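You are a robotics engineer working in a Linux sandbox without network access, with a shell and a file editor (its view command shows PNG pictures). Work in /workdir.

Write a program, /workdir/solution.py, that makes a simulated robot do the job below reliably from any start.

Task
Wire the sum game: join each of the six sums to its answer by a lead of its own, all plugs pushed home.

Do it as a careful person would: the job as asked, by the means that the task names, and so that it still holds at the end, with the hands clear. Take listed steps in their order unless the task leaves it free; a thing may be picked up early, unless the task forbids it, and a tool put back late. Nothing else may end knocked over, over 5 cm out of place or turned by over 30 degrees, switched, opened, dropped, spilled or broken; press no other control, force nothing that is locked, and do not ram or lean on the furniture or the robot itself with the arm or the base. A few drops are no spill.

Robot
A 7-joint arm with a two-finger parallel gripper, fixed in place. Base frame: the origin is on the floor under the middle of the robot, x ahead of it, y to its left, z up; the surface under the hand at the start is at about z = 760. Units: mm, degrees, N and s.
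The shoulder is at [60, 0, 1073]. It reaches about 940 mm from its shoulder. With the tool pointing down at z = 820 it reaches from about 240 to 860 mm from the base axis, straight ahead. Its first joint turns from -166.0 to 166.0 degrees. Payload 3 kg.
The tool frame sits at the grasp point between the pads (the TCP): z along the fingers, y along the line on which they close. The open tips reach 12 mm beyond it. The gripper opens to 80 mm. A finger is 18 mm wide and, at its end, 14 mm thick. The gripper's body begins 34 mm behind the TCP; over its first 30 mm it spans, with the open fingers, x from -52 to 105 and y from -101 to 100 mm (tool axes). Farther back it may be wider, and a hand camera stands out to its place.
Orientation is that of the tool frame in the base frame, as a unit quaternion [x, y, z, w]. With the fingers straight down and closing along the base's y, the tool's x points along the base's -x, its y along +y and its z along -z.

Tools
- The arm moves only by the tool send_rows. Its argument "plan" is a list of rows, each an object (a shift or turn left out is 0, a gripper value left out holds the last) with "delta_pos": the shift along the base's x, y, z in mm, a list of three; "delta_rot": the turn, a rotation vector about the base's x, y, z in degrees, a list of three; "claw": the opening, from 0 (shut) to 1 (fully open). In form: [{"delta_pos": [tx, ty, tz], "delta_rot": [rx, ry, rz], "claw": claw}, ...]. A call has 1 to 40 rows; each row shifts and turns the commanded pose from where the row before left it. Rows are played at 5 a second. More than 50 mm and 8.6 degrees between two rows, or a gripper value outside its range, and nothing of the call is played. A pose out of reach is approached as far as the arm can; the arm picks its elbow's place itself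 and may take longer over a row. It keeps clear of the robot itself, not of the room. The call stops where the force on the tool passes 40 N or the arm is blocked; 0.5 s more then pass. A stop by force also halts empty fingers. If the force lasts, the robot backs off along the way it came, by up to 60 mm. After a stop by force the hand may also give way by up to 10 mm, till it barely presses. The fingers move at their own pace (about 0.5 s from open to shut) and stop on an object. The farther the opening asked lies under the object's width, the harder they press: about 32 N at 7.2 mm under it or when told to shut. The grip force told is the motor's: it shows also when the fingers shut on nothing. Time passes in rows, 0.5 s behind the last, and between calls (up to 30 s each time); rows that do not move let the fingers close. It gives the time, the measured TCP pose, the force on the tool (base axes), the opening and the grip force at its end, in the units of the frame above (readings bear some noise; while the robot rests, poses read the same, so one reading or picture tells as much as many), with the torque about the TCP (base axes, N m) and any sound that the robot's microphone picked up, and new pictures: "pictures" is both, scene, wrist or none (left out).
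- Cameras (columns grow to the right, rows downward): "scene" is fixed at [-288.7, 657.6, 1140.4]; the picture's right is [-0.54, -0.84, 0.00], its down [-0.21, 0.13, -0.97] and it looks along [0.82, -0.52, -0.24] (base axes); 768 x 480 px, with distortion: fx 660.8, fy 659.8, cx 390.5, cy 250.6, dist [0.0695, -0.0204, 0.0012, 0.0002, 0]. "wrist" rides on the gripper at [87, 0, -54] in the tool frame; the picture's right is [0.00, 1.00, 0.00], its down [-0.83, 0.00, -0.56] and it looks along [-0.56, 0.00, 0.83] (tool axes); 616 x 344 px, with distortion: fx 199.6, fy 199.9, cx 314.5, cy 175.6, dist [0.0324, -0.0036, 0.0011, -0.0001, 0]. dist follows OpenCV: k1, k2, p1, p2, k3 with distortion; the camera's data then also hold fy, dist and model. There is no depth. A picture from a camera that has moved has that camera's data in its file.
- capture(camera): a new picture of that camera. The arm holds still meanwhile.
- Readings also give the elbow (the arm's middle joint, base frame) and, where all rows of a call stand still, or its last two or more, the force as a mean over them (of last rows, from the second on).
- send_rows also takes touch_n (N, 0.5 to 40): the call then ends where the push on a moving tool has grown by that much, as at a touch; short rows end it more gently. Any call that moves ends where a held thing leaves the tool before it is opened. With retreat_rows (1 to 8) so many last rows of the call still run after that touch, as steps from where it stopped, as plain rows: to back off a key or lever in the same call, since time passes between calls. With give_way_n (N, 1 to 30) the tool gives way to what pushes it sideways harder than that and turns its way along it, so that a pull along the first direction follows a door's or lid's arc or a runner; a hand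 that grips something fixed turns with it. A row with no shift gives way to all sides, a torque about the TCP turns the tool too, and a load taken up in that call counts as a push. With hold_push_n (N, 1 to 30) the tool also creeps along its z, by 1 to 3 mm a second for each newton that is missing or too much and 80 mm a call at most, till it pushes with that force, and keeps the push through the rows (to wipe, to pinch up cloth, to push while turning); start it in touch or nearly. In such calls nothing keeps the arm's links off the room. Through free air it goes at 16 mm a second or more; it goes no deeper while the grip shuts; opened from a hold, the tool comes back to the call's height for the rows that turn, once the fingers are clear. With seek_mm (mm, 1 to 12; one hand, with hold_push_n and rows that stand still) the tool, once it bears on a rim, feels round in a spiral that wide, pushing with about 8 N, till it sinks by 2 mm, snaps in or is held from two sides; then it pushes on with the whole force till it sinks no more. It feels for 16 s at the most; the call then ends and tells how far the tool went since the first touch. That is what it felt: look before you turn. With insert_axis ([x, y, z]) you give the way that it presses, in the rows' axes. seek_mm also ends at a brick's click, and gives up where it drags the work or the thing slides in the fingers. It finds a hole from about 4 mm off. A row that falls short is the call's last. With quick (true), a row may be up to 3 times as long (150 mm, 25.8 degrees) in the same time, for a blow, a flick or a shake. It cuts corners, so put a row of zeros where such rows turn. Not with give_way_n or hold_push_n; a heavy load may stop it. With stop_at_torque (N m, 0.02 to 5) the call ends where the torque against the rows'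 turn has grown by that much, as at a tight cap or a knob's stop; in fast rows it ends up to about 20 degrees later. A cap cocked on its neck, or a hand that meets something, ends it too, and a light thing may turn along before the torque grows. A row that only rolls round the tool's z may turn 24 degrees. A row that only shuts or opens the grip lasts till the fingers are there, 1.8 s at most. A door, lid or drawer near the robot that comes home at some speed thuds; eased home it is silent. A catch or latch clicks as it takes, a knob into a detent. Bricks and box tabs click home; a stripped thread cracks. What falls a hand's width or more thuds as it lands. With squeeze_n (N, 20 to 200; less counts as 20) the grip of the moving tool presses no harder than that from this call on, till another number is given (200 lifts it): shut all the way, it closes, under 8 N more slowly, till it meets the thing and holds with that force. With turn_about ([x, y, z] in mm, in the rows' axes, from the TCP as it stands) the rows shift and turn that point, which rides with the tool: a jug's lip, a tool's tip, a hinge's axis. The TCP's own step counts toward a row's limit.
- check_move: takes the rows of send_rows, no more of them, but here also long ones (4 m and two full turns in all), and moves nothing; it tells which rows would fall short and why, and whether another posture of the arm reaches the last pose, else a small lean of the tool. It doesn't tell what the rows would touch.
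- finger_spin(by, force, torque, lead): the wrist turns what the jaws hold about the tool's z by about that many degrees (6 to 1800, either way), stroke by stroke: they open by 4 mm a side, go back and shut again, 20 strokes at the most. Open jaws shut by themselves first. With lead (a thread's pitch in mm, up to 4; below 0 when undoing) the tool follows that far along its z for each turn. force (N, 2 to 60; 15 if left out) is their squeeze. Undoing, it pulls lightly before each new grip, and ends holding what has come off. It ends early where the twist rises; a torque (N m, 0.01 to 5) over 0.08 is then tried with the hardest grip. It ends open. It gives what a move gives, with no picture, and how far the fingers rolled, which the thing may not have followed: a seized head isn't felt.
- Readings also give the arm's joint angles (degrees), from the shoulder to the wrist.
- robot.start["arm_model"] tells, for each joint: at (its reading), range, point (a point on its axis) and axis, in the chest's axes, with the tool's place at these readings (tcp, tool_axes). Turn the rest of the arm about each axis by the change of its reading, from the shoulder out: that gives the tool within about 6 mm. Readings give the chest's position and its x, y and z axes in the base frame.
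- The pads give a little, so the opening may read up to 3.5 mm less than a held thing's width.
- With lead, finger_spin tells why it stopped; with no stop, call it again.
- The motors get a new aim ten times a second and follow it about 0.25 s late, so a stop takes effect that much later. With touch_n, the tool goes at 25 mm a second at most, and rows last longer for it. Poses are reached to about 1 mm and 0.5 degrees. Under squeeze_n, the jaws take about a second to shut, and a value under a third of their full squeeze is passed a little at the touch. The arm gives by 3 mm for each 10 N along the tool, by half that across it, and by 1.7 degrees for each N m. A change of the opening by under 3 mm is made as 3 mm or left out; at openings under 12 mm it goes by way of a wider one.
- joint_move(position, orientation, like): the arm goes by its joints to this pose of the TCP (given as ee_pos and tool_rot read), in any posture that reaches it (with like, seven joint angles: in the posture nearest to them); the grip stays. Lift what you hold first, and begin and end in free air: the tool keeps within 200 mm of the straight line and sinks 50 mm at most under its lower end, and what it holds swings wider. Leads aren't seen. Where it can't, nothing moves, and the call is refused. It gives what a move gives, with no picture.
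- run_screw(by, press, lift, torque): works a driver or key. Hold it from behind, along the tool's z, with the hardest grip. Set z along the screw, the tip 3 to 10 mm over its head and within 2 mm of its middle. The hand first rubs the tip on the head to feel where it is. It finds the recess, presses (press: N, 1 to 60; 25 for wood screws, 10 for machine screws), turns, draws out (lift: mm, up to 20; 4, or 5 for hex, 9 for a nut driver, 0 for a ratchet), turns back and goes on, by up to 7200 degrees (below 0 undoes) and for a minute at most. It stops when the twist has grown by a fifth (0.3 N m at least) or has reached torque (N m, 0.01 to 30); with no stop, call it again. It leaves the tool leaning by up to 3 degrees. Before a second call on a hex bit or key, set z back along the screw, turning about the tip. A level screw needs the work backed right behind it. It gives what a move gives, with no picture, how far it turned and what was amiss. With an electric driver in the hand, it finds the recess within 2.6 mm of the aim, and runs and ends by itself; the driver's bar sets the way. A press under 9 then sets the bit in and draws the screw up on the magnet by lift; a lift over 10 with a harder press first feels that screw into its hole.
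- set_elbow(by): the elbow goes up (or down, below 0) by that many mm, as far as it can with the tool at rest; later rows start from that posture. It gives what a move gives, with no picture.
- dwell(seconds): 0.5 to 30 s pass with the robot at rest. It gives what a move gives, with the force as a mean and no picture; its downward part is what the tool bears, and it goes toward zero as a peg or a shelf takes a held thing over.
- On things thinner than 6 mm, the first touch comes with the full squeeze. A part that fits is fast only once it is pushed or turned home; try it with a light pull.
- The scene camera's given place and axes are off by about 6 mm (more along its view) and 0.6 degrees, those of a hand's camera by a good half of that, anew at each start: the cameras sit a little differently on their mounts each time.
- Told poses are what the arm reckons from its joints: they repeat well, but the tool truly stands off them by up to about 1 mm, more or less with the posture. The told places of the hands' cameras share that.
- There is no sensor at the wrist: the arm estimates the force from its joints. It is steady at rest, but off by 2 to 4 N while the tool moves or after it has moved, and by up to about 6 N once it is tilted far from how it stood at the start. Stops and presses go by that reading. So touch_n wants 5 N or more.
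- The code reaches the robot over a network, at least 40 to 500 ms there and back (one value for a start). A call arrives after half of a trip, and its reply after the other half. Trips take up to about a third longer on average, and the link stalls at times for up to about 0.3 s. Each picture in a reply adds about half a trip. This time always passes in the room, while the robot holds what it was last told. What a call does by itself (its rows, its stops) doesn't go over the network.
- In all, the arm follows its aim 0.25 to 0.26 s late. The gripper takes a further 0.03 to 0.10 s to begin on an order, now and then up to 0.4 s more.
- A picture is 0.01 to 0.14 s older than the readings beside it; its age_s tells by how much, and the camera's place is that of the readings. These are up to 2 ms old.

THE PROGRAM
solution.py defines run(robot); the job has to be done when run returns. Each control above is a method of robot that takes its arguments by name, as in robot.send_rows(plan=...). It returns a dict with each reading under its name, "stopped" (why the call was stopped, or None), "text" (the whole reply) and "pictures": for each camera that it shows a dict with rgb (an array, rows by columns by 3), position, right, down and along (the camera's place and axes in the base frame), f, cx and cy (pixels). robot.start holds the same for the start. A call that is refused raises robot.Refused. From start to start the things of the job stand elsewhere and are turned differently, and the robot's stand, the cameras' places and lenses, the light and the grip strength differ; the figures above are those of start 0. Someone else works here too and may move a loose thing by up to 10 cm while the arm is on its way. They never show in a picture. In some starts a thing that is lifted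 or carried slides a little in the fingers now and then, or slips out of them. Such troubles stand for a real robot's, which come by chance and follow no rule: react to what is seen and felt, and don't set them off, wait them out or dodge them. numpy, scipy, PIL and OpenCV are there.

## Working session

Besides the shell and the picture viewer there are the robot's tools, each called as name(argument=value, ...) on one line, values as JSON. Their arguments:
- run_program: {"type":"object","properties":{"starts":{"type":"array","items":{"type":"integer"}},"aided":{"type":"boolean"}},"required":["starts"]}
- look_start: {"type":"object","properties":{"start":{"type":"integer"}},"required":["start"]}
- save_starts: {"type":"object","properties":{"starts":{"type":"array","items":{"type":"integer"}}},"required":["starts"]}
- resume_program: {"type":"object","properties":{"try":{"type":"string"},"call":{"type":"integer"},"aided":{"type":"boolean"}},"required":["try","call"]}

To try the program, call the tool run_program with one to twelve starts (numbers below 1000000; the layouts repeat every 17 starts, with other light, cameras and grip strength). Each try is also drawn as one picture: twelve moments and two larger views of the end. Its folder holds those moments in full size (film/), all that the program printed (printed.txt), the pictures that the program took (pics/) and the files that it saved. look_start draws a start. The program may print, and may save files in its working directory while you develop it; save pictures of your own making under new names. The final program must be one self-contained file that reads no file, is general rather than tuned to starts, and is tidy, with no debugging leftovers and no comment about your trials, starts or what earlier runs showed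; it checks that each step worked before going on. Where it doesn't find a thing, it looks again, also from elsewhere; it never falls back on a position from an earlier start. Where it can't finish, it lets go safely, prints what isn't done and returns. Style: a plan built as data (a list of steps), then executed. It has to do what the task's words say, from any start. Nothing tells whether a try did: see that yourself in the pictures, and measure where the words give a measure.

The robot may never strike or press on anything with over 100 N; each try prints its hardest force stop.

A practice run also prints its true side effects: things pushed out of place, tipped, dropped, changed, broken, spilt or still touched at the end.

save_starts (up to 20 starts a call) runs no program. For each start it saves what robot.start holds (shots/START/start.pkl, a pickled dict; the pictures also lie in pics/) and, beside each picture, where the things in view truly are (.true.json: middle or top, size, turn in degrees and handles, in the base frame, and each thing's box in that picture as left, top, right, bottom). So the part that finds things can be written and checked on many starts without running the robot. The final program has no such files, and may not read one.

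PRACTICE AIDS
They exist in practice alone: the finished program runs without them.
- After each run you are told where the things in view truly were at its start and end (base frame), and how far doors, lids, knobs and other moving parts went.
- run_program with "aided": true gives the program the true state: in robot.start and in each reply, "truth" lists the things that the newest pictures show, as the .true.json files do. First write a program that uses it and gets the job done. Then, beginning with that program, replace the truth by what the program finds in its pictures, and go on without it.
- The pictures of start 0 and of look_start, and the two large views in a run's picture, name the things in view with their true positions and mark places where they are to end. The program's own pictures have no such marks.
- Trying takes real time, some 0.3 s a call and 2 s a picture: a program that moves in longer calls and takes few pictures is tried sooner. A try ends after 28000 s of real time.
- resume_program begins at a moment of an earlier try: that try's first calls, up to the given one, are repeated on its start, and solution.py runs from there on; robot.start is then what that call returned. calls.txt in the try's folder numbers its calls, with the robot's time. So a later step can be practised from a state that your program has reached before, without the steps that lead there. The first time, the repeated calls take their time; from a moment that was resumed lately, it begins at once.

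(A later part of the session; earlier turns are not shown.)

```bash
cd /workdir; cat src/g_run.py src/f_work.py
```

```text
# ---------------------------------------------------------------- the plan

ATTEMPTS, ROUNDS = 4, 3
PLUG_IN = (Worker.take, Worker.stand_up, Worker.lay_out, Worker.insert, Worker.press)


@dataclass
class Step:
    """Putting one plug of a lead into one socket, by a series of the worker's actions."""
    name: str
    lead: Lead
    socket: int
    actions: tuple
    after: tuple = ()

    @property
    def done(self):
        return self.socket in self.lead.sockets

    @property
    def due(self):
        return not self.done and all(step.done for step in self.after)


def make_plan(bench, pairs):
    """Outer sockets go first, and pairs close together last, for their cords fall along the rows.

    Each lead starts at the socket nearest to its end of the box, and front leads go first.
    """
    def nearest_first(lead, sockets):
        return sorted(sockets, key=lambda socket: -bench.side_of(lead.place) * SOCKETS[socket][1])

    def lateness(pair):
        first, second = SOCKETS[list(pair[1:])]
        return np.linalg.norm(first - second) < 100.0, -max(abs(first[1]), abs(second[1]))

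    def cost(leads):
        return sum((BOX_HALF[1] - bench.side_of(lead.place) * SOCKETS[nearest_first(lead, sockets)[0]][1]) ** 2
                   - 0.01 * turn * bench.mat.local(lead.place)[0]
                   for turn, (lead, (_, *sockets)) in enumerate(zip(leads, pairs)))

    pairs, plan = sorted(pairs, key=lateness), []
    for lead, (text, *sockets) in zip(min(itertools.permutations(bench.leads), key=cost), pairs):
        first, second = nearest_first(lead, sockets)
        plan.append(Step(f"the first plug for {text}", lead, first, PLUG_IN))
        plan.append(Step(f"the second plug for {text}", lead, second, PLUG_IN, after=(plan[-1],)))
    return plan


def carry_out(worker, step):
    for _ in range(ATTEMPTS):
        try:
            for action in step.actions:
                action(worker, step.lead, step.socket)
            return
        except Trouble as trouble:
            print(f"{step.name}: {trouble}")
            worker.recover(step.lead, step.socket)
            if step.done:
                return


def draw_up_plan(worker):
    """The plan for what the worker sees; an empty one if the scene cannot be made out."""
    for _ in range(ATTEMPTS):
        try:
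            pairs = worker.survey()
            return make_plan(worker.bench, pairs)
        except Trouble as trouble:
            print(f"looking round: {trouble}")
            worker.withdraw()
    return []


def run(robot):
    worker = Worker(robot)
    plan = draw_up_plan(worker)
    for _ in range(ROUNDS if plan else 0):
        for step in plan:
            if step.due:
                carry_out(worker, step)
        try:
            worker.inspect()
        except Trouble as trouble:
            print(f"checking the plugs: {trouble}")
        if all(step.done for step in plan):
            break
    worker.withdraw()
    undone = [step.name for step in plan if not step.done] if plan else ["any of the sums"]
    print(f"Not done: {', '.join(undone)}." if undone else "All sums are joined to their answers.")


# ---------------------------------------------------------------- the steps

TRAVEL = 110.0
GENTLE, FIRM, PRESS = 20, 200, 32.0
LOOSE_OPENING = 15.0
BOX_VIEWS = (((0, 110), 85, 150, 0), ((0, 85), 30, 165, 28), ((0, 0), 0, 160, 30), ((0, 0), 0, 260, 10),
             ((0, -85), -30, 165, 28), ((0, -110), -75, 150, 0))


class Worker:
    """The steps of the job. Each one checks its result and raises Trouble if it is not as it should be."""

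    def __init__(self, robot):
        self.arm = Arm(robot)
        self.bench = None
        self.grip = None
        self.held = None
        self.sightings = []
        self.proud = 0.0

    @property
    def top_z(self):
        return self.bench.box.origin[2] if self.bench else TABLE_Z + 45

    # ---- looking

    def travel(self, goal, height=TRAVEL, **options):
        self.arm.travel(goal, self.top_z + height, **options)

    def look_at(self, target, heading, distance, tilt=25.0):
        self.travel(viewpoint(target, heading, distance, tilt), opening=None if self.held else FULL_OPENING)
        if not self.held:
            self.arm.untwist()
        return self.arm.look()

    def look_out(self):
        """A first frame of the box, from high up, and a view that shows all of it."""
        arm, top, start = self.arm, self.top_z, heading_of(self.arm.position)
        arm.grip(FULL_OPENING)
        for bearing in start + np.array([0, -35, 35, 70, 0, -70]):
            arm.swing(Pose(level(bearing) * 600 + UP * (top + 235), bearing + 180, 20))
            box = place_box(arm.look(), top, 4)
            if box:
                view = self.look_at(box.origin, box.heading + 180, 300, 15)
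                box = place_box(view, top, 10)
            if box:
                return box, view
        raise Trouble("the box is not to be seen")

    def survey(self):
        """Finds the box, the mat and the leads, and returns the sums with their sockets."""
        self.bench = None
        box, overview = self.look_out()
        views = [self.look_at(box.world(xy), box.heading + 180 + turn, distance, tilt)
                 for xy, turn, distance, tilt in BOX_VIEWS]
        for _ in range(2):
            self.arm.mount, box, error = calibrate(views, box)
        if error > 0.8:
            raise Trouble("the views of the box do not agree")
        top = map_top(views, box)
        pairs = read_pairs(top, box)
        overview.remount(self.arm.mount)
        ends = [self.look_at(box.world((-30, side * 265), -BOX_HEIGHT), box.heading + 180 + side * 15, 280)
                for side in (-1, 1)]
        self.bench = Bench(box, top, *find_mat([overview, views[3]] + ends, box))
        for view, side in zip(ends, (-1, 1)):
            self.note_plugs(view, side)
            for plug in self.bench.lying:
                tint = tint_of_plug(view, self.bench.white, plug)
                if (self.bench.side_of(plug.front) == side and plug.score > 0.72
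                        and all(np.linalg.norm(tint - lead.tint) > 0.3 for lead in self.bench.leads)):
                    self.bench.leads.append(Lead(tint, plug.front))
        if len(self.bench.leads) != len(pairs):
            raise Trouble(f"{len(self.bench.leads)} leads are seen for {len(pairs)} sums")
        return pairs

    def note_plugs(self, view, side):
        """Notes the plugs and cords that lie on one half of the mat."""
        bench = self.bench
        sheet = Sheet(bench.mat.lifted(BODY_RADIUS), MAT_HALF / (1, 2) - 3, 1.5, (0, side * MAT_HALF[1] / 2))
        alike = likeness(view, bench.white) * (1 - box_outline(view, bench.box))
        bench.strewn = np.vstack([bench.strewn[bench.box.local(bench.strewn)[:, 1] * side < 0],
                                  sheet.points[view.sample(alike * view.clear(), sheet.points) > 0.6]])
        fits = [fit_lying(view, likeness(view, bench.white, tint_of_plug(view, bench.white, plug)), plug)
                for plug in spot_plugs(view, alike, sheet, 0.75)]
        bench.lying = [plug for plug in bench.lying if bench.side_of(plug.front) != side]
        bench.lying += [plug for plug in fits if plug.score > 0.65 and not bench.on_box(plug.at(BODY / 2), 12)]

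    def follow_box(self, view):
        """Brings the box's frame up to date from a view, and from others if need be; returns how far it moved."""
        bench = self.bench
        box = track_box(view, bench.box, bench.top)
        for turn in (0, -40, 40):
            if box is None:
                view = self.look_at(bench.box.origin, bench.box.heading + 180 + turn, 230, 15)
                guesses = (bench.box, spot_box(view, bench.box.origin[2]))
                box = next(filter(None, (track_box(view, guess, bench.top) for guess in guesses if guess)), None)
        if box is None:
            raise Trouble("the box is not to be seen")
        moved = np.linalg.norm(box.world(SOCKETS) - bench.box.world(SOCKETS), axis=1).max()
        bench.box = box
        return moved

    def loose_plugs(self, view, lead, centre, reach):
        """The lead's plugs that lie within reach of a point, on the mat or on the box."""
        bench, plugs = self.bench, []
        alike = likeness(view, bench.white, lead.tint)
        pixels = np.stack(np.indices(alike.shape)[::-1], -1).astype(float)
        for socket in lead.sockets:
            alike = alike * (1 - silhouette(view, Plug(bench.socket(socket), -UP), pixels))
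        on_box = box_outline(view, bench.box)
        for frame, mask, shown in ((bench.mat, alike, 1 - on_box), (bench.box, widened(alike), on_box)):
            sheet = Sheet(frame.lifted(BODY_RADIUS), (reach, reach), 1.5, frame.local(centre))
            fits = [fit_lying(view, mask, plug) for plug in spot_plugs(view, mask * shown, sheet)]
            plugs += [plug for plug in fits if plug.score > 0.62 and bench.on_mat(plug.at(BODY / 2), 8.0)
                      and bench.on_box(plug.at(BODY / 2)) == (frame is bench.box)]
        return sorted(plugs, key=lambda plug: -plug.score)[:2 - len(lead.sockets)]

    def find(self, lead):
        """The lead's loose plug that is easiest to take, and the grip for it."""
        bench = self.bench
        side = bench.side_of(lead.place)
        places = [(lead.place, 15 * side), (bench.mat.world((0, side * 250)), -45 * side), (bench.box.origin, 0),
                  (bench.mat.world((0, -side * 250)), -15 * side), (bench.mat.world((-100, 0)), 40)]
        for place, turn in places:
            view = self.look_at(place, bench.mat.heading + 180 + turn, 260)
            bench.box = track_box(view, bench.box, bench.top) or bench.box
            self.note_plugs(view, bench.side_of(place))
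            choices = [(plug, bench.best_grip(plug)) for plug in self.loose_plugs(view, lead, place, 200)]
            choices = [(plug, grip) for plug, grip in choices if grip]
            if choices:
                return min(choices, key=lambda choice: GRIPS.index(choice[1]) + 0.01 * bench.mat.local(choice[0].front)[0])
        raise Trouble("no plug of the lead is seen where it can be taken")

    def see_held(self, view, lead):
        plug = fit_held(view, likeness(view, self.bench.white, lead.tint), self.held)
        if self.arm.opening < 9.0 or plug.score < 0.5:
            raise Trouble("the plug is no longer held by its body")
        return plug

    def sight(self, view, lead):
        """Notes where the front of the plug that stands in the fingers shows, with no cord before it."""
        front = fit_rim(view, view.from_tool(self.see_held(view, lead).front))
        self.sightings = self.sightings[-1:] + [(front - view.tcp) @ view.tool]

    def inspect(self):
        """Looks at the box from three sides, and takes the sockets whose plugs have come out off their leads."""
        bench, views = self.bench, []
        for y, turn in ((-60, -55), (0, 0), (60, 55)):
            views.append(self.look_at(bench.box.world((0, y), BODY / 2), bench.box.heading + 180 + turn, 220, 0))
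            bench.box = track_box(views[-1], bench.box, bench.top) or bench.box
        alikes = [np.max([likeness(view, bench.white, lead.tint) for lead in bench.leads], 0) for view in views]
        for lead in bench.leads:
            lead.sockets = [socket for socket in lead.sockets
                            if see_through(views, alikes, bench.box, bench.top, bench.socket(socket)) < 0.55]

    # ---- handling

    def take(self, lead, socket):
        """Takes a loose plug of the lead by its rear; one that lies badly for that is first moved."""
        for _ in range(4):
            if self.pick(lead):
                return
            self.put_down(lead, socket)
        raise Trouble("the plug does not come to lie well")

    def pick(self, lead):
        """Lifts a loose plug of the lead; True if it is held so that it can be stood up."""
        arm, bench = self.arm, self.bench
        plug, grip = self.find(lead)
        for _ in range(3):
            lead.place = plug.front
            self.travel(grip.pose(plug).shifted(UP * 60), opening=PICK_OPENING)
            near = self.loose_plugs(arm.look(), lead, plug.front, 70)
            if not near:
                raise Trouble("the plug is not where it was seen")
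            before, plug = plug, min(near, key=lambda other: np.linalg.norm(other.front - plug.front))
            if np.linalg.norm(plug.front - before.front) < 15 and plug.axis @ before.axis > 0.9 and bench.allows(grip, plug):
                break
            grip = bench.best_grip(plug)
            if grip is None:
                raise Trouble("there is no room to take the plug")
        else:
            raise Trouble("the plug does not lie still")
        pose = grip.pose(plug)
        arm.go(pose.shifted(UP * 40), pose.shifted(UP * 8), step=15.0)
        arm.go(pose.shifted(UP * 6))
        for _ in range(2):
            if arm.position[2] > pose.position[2] + 2.0:
                arm.lower(arm.position[2] - pose.position[2] + 3.0, 7.0)
        short = arm.position[2] - pose.position[2]
        arm.grip(0.0, squeeze_n=GENTLE)
        if arm.opening < 2.0:
            arm.grip(PICK_OPENING)
            bench.missed.append(pose)
            raise Trouble("the fingers did not get hold of the plug")
        aligned = Plug(plug.front, level(pose.heading + 180 * (abs(grip.turn) > 90)))
        self.grip, self.held = grip, aligned.in_tool(arm.position, arm.axes)
        self.held.front[1] = 0.0
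        bench.lying = [other for other in bench.lying if other.distance(plug.at(BODY / 2)) > BODY_RADIUS]
        arm.lift(50.0)
        return grip.by_rear and short < 2.6 and 9.5 < arm.opening < 12.5

    def put_down(self, lead, socket):
        """Lays the held plug where it is easy to take again."""
        arm, bench = self.arm, self.bench
        grip = Grip(self.grip.tilt, 180 * (abs(self.grip.turn) > 90))
        anchor = (lead.sockets + [socket])[0]
        side = bench.side_of(bench.socket(anchor) if lead.sockets else arm.position)
        spot = bench.free_spot(side, anchor, grip, lead.spots)
        lead.spots.append(spot)
        self.travel(grip.pose(spot).shifted(UP * 30))
        arm.lower(30.0, 7.0, step=3.0)
        arm.grip(PICK_OPENING)
        self.held, lead.place = None, spot.front
        arm.lift(50.0)

    def stand_up(self, lead, socket):
        """Strokes the pin along an end wall of the box, so that the plug swings in line with the fingers."""
        arm, bench = self.arm, self.bench
        side = bench.side_of(arm.position)
        for _ in range(3):
            wall, heading = bench.wall(side)
            self.travel(Pose(wall + UP * TRAVEL - level(heading) * 10, heading, 20.0))
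            view = arm.look()
            seen = self.see_held(view, lead)
            if self.follow_box(view) < 15.0:
                break
        wall, heading = bench.wall(side)
        ahead, pivot = level(heading), pad_exit(self.grip.tilt)
        length = np.linalg.norm(seen.at(-PIN) - pivot) - 1.5

        def pose(done, back=0.0):
            slope = np.radians(self.grip.tilt + (90 - self.grip.tilt) * done)
            out = 2 + length * np.cos(slope) + back - 0.6 * done
            height = -20 + 14 * done + length * np.sin(slope) - 1.3 * back / np.tan(slope)
            return Pose(wall - ahead * out + UP * height - tool_axes(heading, 0) @ pivot, heading)

        self.travel(pose(0, 4).shifted(UP * 45 - ahead * 5))
        arm.go(pose(0, 4), step=8.0)
        arm.move(*[pose(done) for done in np.linspace(0, 1, 13)], step=2.0, squeeze_n=GENTLE)
        arm.go(arm.aim.shifted(-ahead * 6), step=3.0, squeeze_n=FIRM)
        self.held = Plug(STANDING.front + (0, 0, length - 30), STANDING.axis)
        arm.lift(40.0)
        lead.place, self.sightings = wall - ahead * 40, []
        self.sight(arm.look(), lead)
        if abs(self.sightings[0][2] - STANDING.front[2]) > 9.0:
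            raise Trouble("the plug did not stand up")

    def lay_out(self, lead, socket):
        """Lifts the lead till its other plug hangs free, and lays that one down on the way to the socket."""
        if lead.sockets:
            return
        arm, bench = self.arm, self.bench
        heading = arm.aim.heading
        foot = bench.mat.world((-89, bench.side_of(arm.position) * 340))
        start, end = foot + level(heading) * 35, bench.socket(socket) - UP * BOX_HEIGHT
        arm.go(arm.aim.shifted(UP * 40), Pose(start + UP * 350, heading), step=20.0)
        arm.robot.dwell(seconds=1.0)
        arc = ((0, 310), (45, 270), (100, 220), (150, 170), (180, 146))
        arm.go(*[Pose(start + unit(end - start) * way + UP * height, heading) for way, height in arc], step=15.0)
        lead.place = foot + unit(end - foot) * 40
        bench.lying.append(Plug(lead.place + UP * BODY_RADIUS, unit(foot - end)))

    def over(self, point, heading):
        """The pose that brings the tip of the held plug to a point."""
        return Pose(point - tool_axes(heading, 0) @ self.held.at(-PIN), heading)

    @property
    def tip(self):
        return self.held.from_tool(self.arm.position, self.arm.axes).at(-PIN)

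    def insert(self, lead, socket):
        """Feels the pin into a socket and pushes it in as far as it goes with ease."""
        arm, bench = self.arm, self.bench
        heading, misses = bench.approach(socket, arm.aim.heading), []
        for _ in range(5):
            self.travel(Pose(bench.beside(socket, heading) + UP * TRAVEL, heading))
            view = arm.look()
            self.sight(view, lead)
            if self.follow_box(view) > 8.0:
                continue
            hole = Frame(self.gauge(socket, heading), heading)
            if self.probe(hole, misses) and self.seat(hole):
                arm.grip(LOOSE_OPENING)
                self.held = None
                lead.sockets.append(socket)
                return
        raise Trouble("the pin does not find the hole")

    def gauge(self, socket, heading):
        """Sets the pin on the top beside a socket to learn how the plug sits in the hand; returns the hole's place.

        Of the last three sightings of the plug, one that disagrees with the others is left out. A front that is a
        little off its usual place means that the plug is held off it; only what goes beyond that is a lean.
        """
        arm, bench = self.arm, self.bench
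        longest = max(front[2] for front in self.sightings)
        self.travel(Pose(bench.beside(socket, heading) + UP * (longest + PIN + 7.0) + level(heading) * 3.5, heading))
        arm.sink(3.0)
        if not arm.touch(20):
            raise Trouble("the pin did not meet the box")
        view = arm.look()
        bench.box = track_box(view, bench.box, bench.top) or bench.box
        hole = bench.socket(socket)
        eye, length = (view.position - view.tcp) @ view.tool, view.tcp[2] - hole[2] - PIN
        fronts = [eye + (front - eye) * (length - eye[2]) / (front[2] - eye[2]) for front in self.sightings]
        fronts = np.array(fronts + [(fit_rim(view, view.from_tool(fronts[-1])) - view.tcp) @ view.tool])
        gaps = np.linalg.norm(fronts[:, None] - fronts, axis=-1)
        front = fronts[gaps[gaps.sum(1).argmin()] < 1.8].mean(0)
        lever = (front - self.grip.pivot) * (1, 0, 1)
        self.held = Plug(front, unit(lever - np.clip(lever * (1, 0, 0), -1.3, 1.3)))
        arm.lift(arm.lag + 2.0)
        if abs(self.held.axis[0]) > np.sin(np.radians(12.0)):
            raise Trouble("the plug does not stand straight in the fingers")
        disc = fit_disc(view, hole)
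        return disc if disc is not None and np.linalg.norm(disc - hole) < 1.5 else hole

    def probe(self, hole, misses):
        """Dips the pin at the likeliest places round the origin of `hole`; True once it sinks in."""
        arm = self.arm
        for _ in range(5):
            arm.settle(self.over(hole.world(next_probe(misses), 2.0), hole.heading))
            arm.sink(4.5)
            if self.tip[2] < hole.origin[2] - 1.1:
                return True
            misses.append(hole.local(self.tip))
            arm.lift(4.5)
        return False

    def seat(self, hole):
        """Rights a plug whose tip is in the hole and works it in; True if it is in, else it is lifted out."""
        arm, length = self.arm, self.held.front[2] - self.grip.pivot[2]
        depth, middle = hole.origin[2] - self.tip[2], hole.world(hole.local(self.tip) * (0, 1))
        self.held = Plug(self.held.at(length) + length * STANDING.axis, STANDING.axis)
        flush = self.over(middle, hole.heading)
        arm.move(flush.shifted(-UP * (depth + 1.0)), step=1.5)
        for sway in (2.0, 4.0, 0.0):
            depth = flush.position[2] - arm.push(12.0, flush.position[2] - PIN - 3.0)
            if depth > 6.5 or not sway:
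                break
            loop = [level(hole.heading) * np.cos(turn) + level(hole.heading + 90) * np.sin(turn) * 0.4
                    for turn in np.arange(12) * np.pi / 4]
            arm.move(*[flush.shifted(sway * way - UP * (depth + 3.0)) for way in loop + [np.zeros(3)]])
            arm.sink(-arm.lag)
        if 6.2 < depth < PIN + 3.0:
            self.proud = max(PIN - depth, 0.0)
            return True
        arm.lift(depth + 3.0)
        return False

    def press(self, lead, socket):
        """Presses the plug just seated home, with the fingertips on its shoulder."""
        arm, level_z = self.arm, self.bench.socket(socket)[2] + BODY + FINGERTIP
        home, gap = arm.aim.shifted(UP * (level_z - arm.aim.position[2])), self.proud
        for slant, height in ((0.2, self.proud), (0.3, 0.0), (0.1, 0.0)):
            if not self.clasp(home, height + 1.8):
                break
            gap = arm.push(PRESS, level_z - 4.0, slant) - level_z
            arm.grip(LOOSE_OPENING)
            if -1.8 < gap < 3.0:
                return arm.lift(50.0)
        self.tug(lead, socket, home.shifted(UP * (np.clip(gap, 0.0, 6.0) - 9.0)))
        return arm.lift(60.0)

    def clasp(self, home, height):
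        """Shuts the fingers on the strain relief of a plug, which is thinner than its body and thicker than its cord."""
        arm = self.arm
        for _ in range(5):
            arm.move(home.shifted(UP * height), step=4.0)
            arm.grip(0.0, squeeze_n=GENTLE)
            width = arm.opening
            if 5.5 < width < 9.0:
                return True
            arm.grip(LOOSE_OPENING)
            height += 3.0 if width >= 9.0 else -3.0
            if height < -1.5:
                break
        return False

    def tug(self, lead, socket, pose):
        """Tries with a light pull whether a plug is fast in its socket; one that is not is drawn out."""
        arm = self.arm
        arm.move(pose, step=3.0, touch_n=10.0)
        arm.grip(0.0, squeeze_n=FIRM)
        arm.aim = arm.pose
        arm.sink(-2.5)
        if arm.opening > 5.5 and arm.lag < -1.6:
            arm.sink(-arm.lag)
            arm.grip(LOOSE_OPENING)
            return
        lead.sockets.remove(socket)
        self.held = STANDING if arm.opening > 5.5 else None
        raise Trouble("the plug does not go home")

    # ---- getting out of trouble

    def recover(self, lead, socket):
        """Gets the hand clear and empty after a step has failed. What resists a lift is let go where it is."""
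        arm = self.arm
        for _ in range(2):
            try:
                if self.held and arm.opening > 2.0:
                    start = arm.aim
                    if not arm.move(start.shifted(UP * 30.0), step=3.0, touch_n=7.0):
                        arm.move(start, step=3.0)
                        break
                    self.put_down(lead, socket)
                break
            except Trouble as trouble:
                print(f"putting the plug down: {trouble}")
        self.withdraw()

    def withdraw(self):
        """Lets go, and raises the hand clear of the cords."""
        arm, self.held = self.arm, None
        with contextlib.suppress(Trouble):
            arm.aim = arm.pose
            arm.grip(max(arm.opening, LOOSE_OPENING))
            arm.move(arm.aim.shifted(UP * max(self.top_z + TRAVEL + 30.0 - arm.position[2], 0.0)), step=12.0)
            arm.untwist()


def next_probe(misses):
    """Where the hole most likely is, given the places where the pin has missed it."""
    grid = np.stack(np.mgrid[-6:6.1:0.2, -6:6.1:0.2], -1)
    chance = (1 + np.sum((grid / (1.7, 0.8)) ** 2, -1)) ** -2.5
    for miss in misses:
        chance *= 1 - 0.95 * np.exp(-(np.linalg.norm(grid - miss, axis=-1) / 1.0) ** 4)
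    chance = ndimage.gaussian_filter(chance, 2.5)
    return grid[np.unravel_index(chance.argmax(), chance.shape)]
```

```bash
cd /workdir; cat src/a_core.py src/b_box.py
```

```text
"""Wire the sum game: read the sums, then join each one to its answer by a lead.

A plug lies flat but has to go in upright. It is taken by its rear with the hand
leaning, stood up in the fingers by stroking its pin along an end wall of the box,
felt into its socket and pressed home on its shoulder. Units: mm, degrees, N.
"""
import contextlib
import itertools
import operator
import re
from dataclasses import dataclass, field

import cv2
import numpy as np
from scipy import ndimage
from scipy.optimize import least_squares
from scipy.spatial import ConvexHull
from scipy.spatial.transform import Rotation

UP = np.array([0.0, 0.0, 1.0])
TABLE_Z = 760.0

# The box, in its own frame: x towards the sums, y along the rows to the left.
BOX_HALF = np.array([74.0, 153.0])
BOX_HEIGHT = 35.5
SUMS, ANSWERS = range(6), range(6, 13)
SOCKETS = np.array([(22.0, 49.0 * (2.5 - i)) for i in range(6)]
                   + [(-22.0, 42.0 * (3 - i)) for i in range(7)])
LABELS = SOCKETS + [(31.0 if i in SUMS else -31.0, 0.0) for i in range(13)]
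DISC_RADIUS = 8.0
MAT_HALF = np.array([124.0, 415.0])

# A lead: pin, body and strain relief of each plug, and how far the cord lies out from a socket without a pull.
PIN, BODY, RELIEF, BODY_RADIUS = 14.0, 25.0, 10.0, 6.0
CORD_REACH = 208.0

# The hand, in the tool frame.
FINGERTIP, PAD_HALF = 12.0, 9.0
WRIST_BACK, WRIST_REACH = 210.0, 782.0
SHOULDER = np.array([60.0, 0.0, 1073.0])
FULL_OPENING = 80.0


class Trouble(Exception):
    """A step did not work out; it may be tried again."""


def unit(vector):
    vector = np.asarray(vector, float)
    return vector / np.linalg.norm(vector)


def level(heading):
    """The horizontal unit vector of a heading."""
    return np.array([np.cos(np.radians(heading)), np.sin(np.radians(heading)), 0.0])


def heading_of(vector):
    return float(np.degrees(np.arctan2(vector[1], vector[0])))


def wrap(angle):
    return (angle + 180.0) % 360.0 - 180.0


def tool_axes(heading, tilt):
    """Tool axes with the camera towards a heading; a positive tilt lifts the camera side."""
    ahead, sin, cos = level(heading), np.sin(np.radians(tilt)), np.cos(np.radians(tilt))
    x, z = ahead * cos + UP * sin, ahead * sin - UP * cos
    return np.column_stack([x, np.cross(z, x), z])


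@dataclass
class Pose:
    """A place of the TCP, with the heading of the camera side and the hand's tilt."""
    position: np.ndarray
    heading: float
    tilt: float = 0.0

    @property
    def axes(self):
        return tool_axes(self.heading, self.tilt)

    @property
    def wrist(self):
        return self.position - WRIST_BACK * self.axes[:, 2]

    @property
    def roll(self):
        """About what the last joint reads in this pose."""
        return wrap(heading_of(self.wrist - SHOULDER) + 225.0 - self.heading) - 45.0

    @property
    def unwound_heading(self):
        """The heading, counted in such a way that turning to it stays within the last joint's range."""
        return heading_of(self.wrist - SHOULDER) + 180.0 - self.roll

    @property
    def feasible(self):
        """Within reach and within the last joint's range, and with the wrist not stretched straight."""
        outward = self.wrist - SHOULDER
        lean = self.tilt * np.cos(np.radians(self.heading - heading_of(outward)))
        return np.linalg.norm(outward) < WRIST_REACH and -195.0 < self.roll < 108.0 and lean < 16.0

    def shifted(self, shift):
        return Pose(self.position + shift, self.heading, self.tilt)


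@dataclass
class Frame:
    """A level frame: its origin and the heading of its x axis."""
    origin: np.ndarray
    heading: float

    @property
    def axes(self):
        return np.array([level(self.heading), level(self.heading + 90.0)])

    def world(self, xy, height=0.0):
        return self.origin + np.asarray(xy, float) @ self.axes + height * UP

    def local(self, point):
        return (np.asarray(point, float) - self.origin) @ self.axes.T

    def lifted(self, height):
        return Frame(self.origin + height * UP, self.heading)


def fit_frame(local, world):
    """The level frame that best carries points of its own onto world points."""
    a, b = local - local.mean(0), (world - world.mean(0))[:, :2]
    heading = np.degrees(np.arctan2(np.sum(a[:, 0] * b[:, 1] - a[:, 1] * b[:, 0]), np.sum(a * b)))
    turned = Frame(np.zeros(3), heading)
    return Frame(world.mean(0) - turned.world(local.mean(0)), heading)


class View:
    """A wrist picture with its camera. `mount` corrects the told camera pose: a shift and a turn."""

    def __init__(self, picture, reading, mount):
        self.picture = picture
        self.rgb = picture["rgb"]
        self.tcp = np.array(reading["ee_pos"], float)
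        self.tool = Rotation.from_quat(reading["tool_rot"]).as_matrix()
        self.opening = reading["grip_width"]
        self.remount(mount)

    def remount(self, mount):
        told = np.column_stack([self.picture[axis] for axis in ("right", "down", "along")])
        self.position = np.asarray(self.picture["position"], float) + told @ mount[:3]
        self.axes = told @ Rotation.from_rotvec(np.radians(mount[3:6])).as_matrix()

    def project(self, points):
        """Pixels of world points; far outside the picture for points out of view."""
        x, y, z = np.moveaxis((np.asarray(points, float) - self.position) @ self.axes, -1, 0)
        z = np.maximum(z, 0.3 * np.hypot(x, y) + 1e-6)
        x, y = x / z, y / z
        k1, k2, p1, p2, k3 = self.picture["dist"]
        r2 = x * x + y * y
        bend = np.minimum(r2, 4.0)
        gain = 1 + bend * (k1 + bend * (k2 + bend * k3))
        u = x * gain + 2 * p1 * x * y + p2 * (r2 + 2 * x * x)
        v = y * gain + p1 * (r2 + 2 * y * y) + 2 * p2 * x * y
        return np.stack([self.picture["cx"] + self.picture["f"] * u,
                         self.picture["cy"] + self.picture["fy"] * v], -1)

    def from_tool(self, points):
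        return self.tcp + np.asarray(points, float) @ self.tool.T

    def clear(self):
        """1 where the picture is not covered by the fingers."""
        mask = np.ones(self.rgb.shape[:2], np.float32)
        gap = self.opening / 2
        tip = list(itertools.product((-11, 11), (gap - 1, gap + 17), (-10, 14)))
        root = list(itertools.product((-12, 14), (gap + 8, gap + 36), (-36, -22)))
        for side, part in itertools.product((-1, 1), (tip, tip[::2] + root)):
            corners = self.project(self.from_tool(np.array(part) * (1, side, 1)))
            cv2.fillConvexPoly(mask, cv2.convexHull(corners.astype(np.int32)), 0.0)
        return mask

    def sample(self, image, points):
        """An image's values at a grid of world points; 0 out of view."""
        pixels = self.project(points).astype(np.float32)
        return cv2.remap(image.astype(np.float32), pixels[..., 0], pixels[..., 1], cv2.INTER_LINEAR)


class Sheet:
    """A grid of points on a level frame, laid out like a map: x up, y to the left."""

    def __init__(self, frame, half, step, centre=(0.0, 0.0)):
        self.frame, self.step = frame, step
        count = np.round(np.asarray(half, float) / step).astype(int)
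        self.corner = np.asarray(centre, float) + count * step
        self.shape = tuple(2 * count + 1)
        self.xy = self.local(np.stack(np.indices(self.shape), -1))
        self.points = frame.world(self.xy)

    def local(self, cells):
        return self.corner - np.asarray(cells, float) * self.step

    def cells(self, xy):
        return (self.corner - np.asarray(xy, float)) / self.step


class Arm:
    """Moves the hand through poses and keeps the latest readings."""

    def __init__(self, robot):
        self.robot = robot
        self.reading = robot.start
        self.aim = self.pose
        self.mount = np.zeros(6)

    @property
    def position(self):
        return np.array(self.reading["ee_pos"], float)

    @property
    def axes(self):
        return Rotation.from_quat(self.reading["tool_rot"]).as_matrix()

    @property
    def pose(self):
        x, y, z = self.axes.T
        return Pose(self.position, heading_of(np.cross(UP, y)) + 0.0, float(np.degrees(np.arctan2(x[2], -z[2]))))

    @property
    def opening(self):
        return self.reading["grip_width"]

    @property
    def force(self):
        return np.array(self.reading["contact_force"], float)

    @property
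    def lag(self):
        """How far the hand stays above its aim. It gives by about 1 mm for each 3 N that it bears."""
        return self.position[2] - self.aim.position[2]

    def rows(self, poses, step):
        """Rows that lead through the poses, at most `step` mm each."""
        rows, last, axes = [], self.aim, self.aim.axes
        if Rotation.from_matrix(axes @ self.axes.T).magnitude() > np.radians(2.0):
            axes = self.axes
        for pose in poses:
            shift = pose.position - last.position
            turn, lean = pose.unwound_heading - last.unwound_heading, pose.tilt - last.tilt
            count = int(np.ceil(max(np.linalg.norm(shift) / step, np.hypot(turn, lean) / 8.0, 1e-6)))
            for part in np.arange(1, count + 1) / count:
                following = tool_axes(last.heading + part * turn, last.tilt + part * lean)
                rotation = np.degrees(Rotation.from_matrix(following @ axes.T).as_rotvec())
                rotation *= min(1.0, 8.5 / (np.linalg.norm(rotation) + 1e-9))
                rows.append({"delta_pos": (shift / count).tolist(), "delta_rot": rotation.tolist()})
                axes = Rotation.from_rotvec(np.radians(rotation)).as_matrix() @ axes
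            last = pose
        return rows

    def send(self, rows, **options):
        """Plays rows; True if nothing stopped them."""
        try:
            self.reading = self.robot.send_rows(plan=rows, **options)
        except self.robot.Refused as refusal:
            self.aim = self.pose
            raise Trouble(f"a move was refused: {refusal}") from refusal
        if self.reading["stopped"]:
            self.aim = self.pose
        return not self.reading["stopped"]

    def move(self, *poses, step=35.0, opening=None, **options):
        """Goes through the poses; True if it was not stopped on the way."""
        rows = self.rows(poses, step)
        if opening is not None:
            rows[0]["claw"] = opening / FULL_OPENING
        if not all(self.send(rows[first:first + 40], **options) for first in range(0, len(rows), 40)):
            return False
        self.aim = poses[-1]
        return True

    def go(self, *poses, **options):
        """Goes through the poses in free air."""
        if not self.move(*poses, **options):
            raise Trouble(f"the arm was stopped: {self.reading['stopped']}")
        error = self.position - poses[-1].position
        self.aim = self.aim.shifted(0.5 * error)
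        if np.linalg.norm(error) > 6.0:
            self.aim = self.pose
            raise Trouble("the arm fell short of a pose")

    def travel(self, goal, height, **options):
        """Goes to a goal by way of a height; wide turns are made with the hand upright."""
        start = self.aim
        first = start.shifted(UP * max(height - start.position[2], 0.0))
        last = goal.shifted(UP * max(height - goal.position[2], 0.0))
        poses = [first]
        if abs(goal.unwound_heading - start.unwound_heading) > 60.0:
            way = last.position - first.position
            poses += [Pose(first.position + 0.2 * way, start.heading, min(start.tilt, 10.0)),
                      Pose(first.position + 0.8 * way, goal.heading, min(goal.tilt, 10.0))]
        self.go(*poses, last, goal, **options)

    def swing(self, pose):
        """Goes to a pose in free air by the joints, so that it ends with the elbow up and the upper arm untwisted."""
        posture = [heading_of(pose.wrist), 25.0, 0.0, 100.0, 0.0, 70.0, pose.roll]
        try:
            self.reading = self.robot.joint_move(position=pose.position.tolist(), like=posture,
                                                 orientation=Rotation.from_matrix(pose.axes).as_quat().tolist())
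            self.aim = self.pose
        except self.robot.Refused:
            self.go(pose)

    def untwist(self):
        if abs(self.reading["joint angles"][2]) > 50.0:
            self.swing(self.pose)

    def lower(self, depth, force, step=1.5):
        """Lowers the hand till it meets a force; True if it did."""
        return not self.move(self.aim.shifted(-UP * depth), step=step, touch_n=force)

    def settle(self, pose):
        """Goes to a pose nearby, and corrects what it is off to the side."""
        for _ in range(3):
            self.go(pose, step=6.0)
            if np.linalg.norm((self.position - pose.position)[:2]) < 0.35:
                break

    def sink(self, depth):
        """Lowers the aim, whatever the hand bears on."""
        self.move(self.aim.shifted(-UP * depth), step=2.0)

    def touch(self, depth):
        """Lowers the hand by single millimetres till it bears lightly on something; True if it does."""
        for _ in range(depth):
            if self.lag < 1.6:
                self.sink(1.0)
        return self.lag >= 1.6

    def push(self, force, floor, slant=0.2):
        """Pushes straight down till it bears a force or reaches a floor, then eases off; returns the height reached.

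        The loaded arm creeps away from its base, which would jam a pin; `slant` and the felt side force undo that.
        """
        start, idle, aside = self.aim, self.force, np.zeros(3)
        inward = -unit(start.position * (1, 1, 0))
        for _ in range(14):
            load = self.force - idle
            if load[2] > force - 2.0 or self.position[2] < floor:
                break
            lag = self.lag + min((force - load[2]) / 2.4, 3.5)
            aside += 0.08 * load * (1, 1, 0)
            self.move(start.shifted(aside + inward * slant * lag + UP * (self.position[2] - start.position[2] - lag)),
                      step=2.0)
        height = self.position[2]
        self.move(start.shifted(UP * (height - start.position[2])), step=2.5)
        return height

    def lift(self, height, **options):
        self.go(self.aim.shifted(UP * height), step=12.0, **options)

    def grip(self, opening, **options):
        self.send([{"claw": opening / FULL_OPENING}, {}], **options)

    def look(self):
        self.reading = self.robot.dwell(seconds=0.5)
        picture = self.robot.capture(camera="wrist")["pictures"]["wrist"]
        return View(picture, self.reading, self.mount)


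def viewpoint(target, heading, distance, tilt=25.0):
    """A pose within reach whose camera looks at a point from a distance, well clear of the fingers."""
    in_tool = np.array([87.0, 0.0, -54.0]) + distance * unit([-0.42, 0.0, 0.91])
    for lean in np.arange(tilt, -11.0, -5.0):
        pose = Pose(np.asarray(target, float) - tool_axes(heading, lean) @ in_tool, heading, lean)
        if pose.feasible:
            return pose
    outward = pose.wrist - SHOULDER
    return pose.shifted(unit(outward) * min(WRIST_REACH - np.linalg.norm(outward), 0.0))


# ---------------------------------------------------------------- seeing the box

def spot_box(view, top_z):
    """A rough frame of the box's top from its yellow and blue halves, or None."""
    red, green, blue = np.moveaxis(view.rgb.astype(np.float32), -1, 0)
    yellow = 3 * (np.minimum(red, green) - blue) / (red + green + blue + 30)
    under = np.append(view.position[:2], top_z)
    sheet = Sheet(Frame(under, 0.0), (520, 520), 4.0)
    seen = view.sample(yellow * view.clear(), sheet.points)
    pattern = Sheet(Frame(np.zeros(3), 0.0), (200, 200), 4.0)
    best, found = 0.45, None
    for heading in range(0, 360, 4):
        x, y = np.moveaxis(Frame(np.zeros(3), heading).local(pattern.points), -1, 0)
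        inside = (abs(x) < BOX_HALF[0]) & (abs(y) < BOX_HALF[1])
        around = (x > -BOX_HALF[0] - 30) & (x < BOX_HALF[0]) & (abs(y) < BOX_HALF[1] + 30)
        shape = np.where(inside, np.where(x > 0, 0.8, -0.35), 0.0)
        shape = np.where(around, shape - shape[around].mean(), 0.0).astype(np.float32)
        area = (around / around.sum()).astype(np.float32)
        spread = cv2.filter2D(seen ** 2, -1, area) - cv2.filter2D(seen, -1, area) ** 2
        score = cv2.filter2D(seen, -1, shape / around.sum()) / shape[around].std() / np.sqrt(spread + 0.02)
        cell = np.unravel_index(score.argmax(), score.shape)
        if score[cell] > best:
            best, found = score[cell], Frame(sheet.points[cell], float(heading))
    return found


def ink(view, sheet):
    """How much darker than its surroundings each point of a sheet is, and where it is in view."""
    valid = ndimage.binary_erosion(view.sample(view.clear(), sheet.points) > 0.99, iterations=2, border_value=1)
    light = view.sample(view.rgb.max(-1), sheet.points)
    size = int(22 / sheet.step) | 1
    paper = cv2.morphologyEx(cv2.GaussianBlur(light, (0, 0), 1 / sheet.step), cv2.MORPH_CLOSE,
                             np.ones((size, size), np.uint8))
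    return np.where(valid, np.clip(1 - light / (paper + 1), 0, 1), 0).astype(np.float32), valid


def top_sheet(box, margin=0.0):
    return Sheet(box, BOX_HALF + margin, 0.5)


def cut(image, sheet, xy, half):
    """The part of a sheet's image round a point."""
    (row, column), (rows, columns) = np.round(sheet.cells(xy)).astype(int), np.round(np.divide(half, sheet.step))
    return image[row - int(rows):row + int(rows) + 1, column - int(columns):column + int(columns) + 1]


def fit_disc(view, centre):
    """The middle of the dark socket disc near a point, from its rim; None if too little of it shows."""
    light, clear = view.rgb.max(-1), view.clear()
    spokes = np.array([level(angle) for angle in range(0, 360, 9)])
    radii = np.arange(4.5, 11.5, 0.125)
    for _ in range(3):
        points = centre + spokes[:, None] * radii[:, None]
        profile = ndimage.gaussian_filter1d(view.sample(light, points), 3, axis=1)
        rise = np.gradient(profile, axis=1)
        radius = radii[rise.argmax(1)]
        good = ((profile[:, -1] > 1.5 * profile.min(1)) & (view.sample(clear, points).min(1) > 0.99)
                & (radius > radii[0]) & (radius < radii[-1]))
        if good.sum() < 22:
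            return None
        rim = spokes[good, :2] * radius[good, None]
        fit = least_squares(lambda c: np.append(np.linalg.norm(rim - c[:2], axis=1) - c[2],
                                                0.5 * (c[2] - DISC_RADIUS)),
                            (0, 0, DISC_RADIUS), loss="cauchy", f_scale=0.25)
        centre = centre + np.append(fit.x[:2], 0.0)
    return centre if np.sum(abs(fit.fun[:-1]) < 0.5) >= 22 and abs(fit.x[2] - DISC_RADIUS) < 1.2 else None


def find_discs(view, box, reach=16.0):
    """The middles of the socket discs that show near where `box` has them, by socket."""
    sheet = Sheet(box, BOX_HALF + 10, 1.0)
    dark, _ = ink(view, sheet)
    radius = np.hypot(*np.mgrid[-12:13, -12:13])
    ring, halo = (radius > 3.5) & (radius < 7.5), (radius > 9) & (radius < 12)
    score = cv2.filter2D(dark, -1, (ring / ring.sum() - halo / halo.sum()).astype(np.float32))
    found = {}
    for index, socket in enumerate(SOCKETS):
        near = np.where(np.linalg.norm(sheet.xy - socket, axis=-1) < reach, score, 0)
        if near.max() > 0.22:
            centre = fit_disc(view, sheet.points[np.unravel_index(near.argmax(), near.shape)])
            if centre is not None:
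                found[index] = centre
    return found


def place_box(view, top_z, least):
    """A frame of the box from one view, if at least so many of its sockets show; else None."""
    box = spot_box(view, top_z)
    discs = find_discs(view, box) if box else {}
    return fit_frame(SOCKETS[list(discs)], np.array(list(discs.values()))) if len(discs) >= least else None


def calibrate(views, box):
    """The camera's mount, the box's frame and the pixel error that remains, from the discs in several views."""
    sightings = []
    for view in views:
        discs = find_discs(view, box)
        if len(discs) >= 4:
            sightings.append((view, SOCKETS[list(discs)], view.project(list(discs.values()))))
    if len(sightings) < len(views) - 2:
        raise Trouble("the sockets do not show well enough")

    def errors(x):
        frame = Frame(x[6:9], x[9])
        for view, _, _ in sightings:
            view.remount(x[:6])
        misses = [(view.project(frame.world(sockets)) - pixels).ravel() for view, sockets, pixels in sightings]
        return np.concatenate(misses + [x[:3] / 10, x[3:6] / 1.5])

    fit = least_squares(errors, np.r_[np.zeros(6), box.origin, box.heading], loss="soft_l1", f_scale=0.5)
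    for view in views:
        view.remount(fit.x[:6])
    return fit.x[:6], Frame(fit.x[6:9], fit.x[9]), float(np.sqrt(np.mean(fit.fun ** 2)))


def map_top(views, box):
    """The print on the box's top, blended from the views that show each part best."""
    total, weights = 0.0, 1e-9
    for view in views:
        discs = find_discs(view, box)
        if len(discs) < 4:
            continue
        sheet = top_sheet(fit_frame(SOCKETS[list(discs)], np.array(list(discs.values()))))
        dark, valid = ink(view, sheet)
        rays = view.position - sheet.points
        sharpness = (100 * rays[..., 2] / np.sum(rays ** 2, -1)) ** 4
        inside = np.clip(ndimage.distance_transform_edt(valid) * sheet.step / 12 - 0.3, 0, 1)
        total, weights = total + inside * sharpness * dark, weights + inside * sharpness
    return (total / weights).astype(np.float32)


def track_box(view, box, top, reach=14.0):
    """The box's frame from the labels and discs that show within `reach` of `box`; None if they do not fit."""
    marks = np.vstack([SOCKETS, LABELS])
    pattern = top_sheet(box)
    for search in (reach, 4.0):
        sheet = top_sheet(box, 30.0)
        dark, valid = ink(view, sheet)
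        used, places, labels_in_view = [], [], 0
        for index, mark in enumerate(marks):
            half = np.array([11.0, 11.0 if index < len(SOCKETS) else 20.0])
            if cut(valid, sheet, mark, half).mean() < 0.85:
                continue
            labels_in_view += index >= len(SOCKETS)
            score = cv2.matchTemplate(cut(dark, sheet, mark, half + search), cut(top, pattern, mark, half),
                                      cv2.TM_CCOEFF_NORMED)
            if score.max() > 0.7:
                peak = ndimage.center_of_mass(np.clip(score - score.max() + 0.04, 0, None))
                used.append(index)
                places.append(box.world(mark + search - np.array(peak) * sheet.step))
        if len(used) < 4:
            return None
        local, places, used = marks[used], np.array(places), np.array(used)
        guesses = [fit_frame(local[list(pair)], places[list(pair)])
                   for pair in itertools.combinations(range(len(used)), 2)]
        agree = max((np.linalg.norm(guess.world(local) - places, axis=1) < 1.5 for guess in guesses), key=np.sum)
        if agree.sum() < 4 or np.sum(used[agree] >= len(SOCKETS)) < max(2, 0.5 * labels_in_view):
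            return None
        box = fit_frame(local[agree], places[agree])
    return box
```

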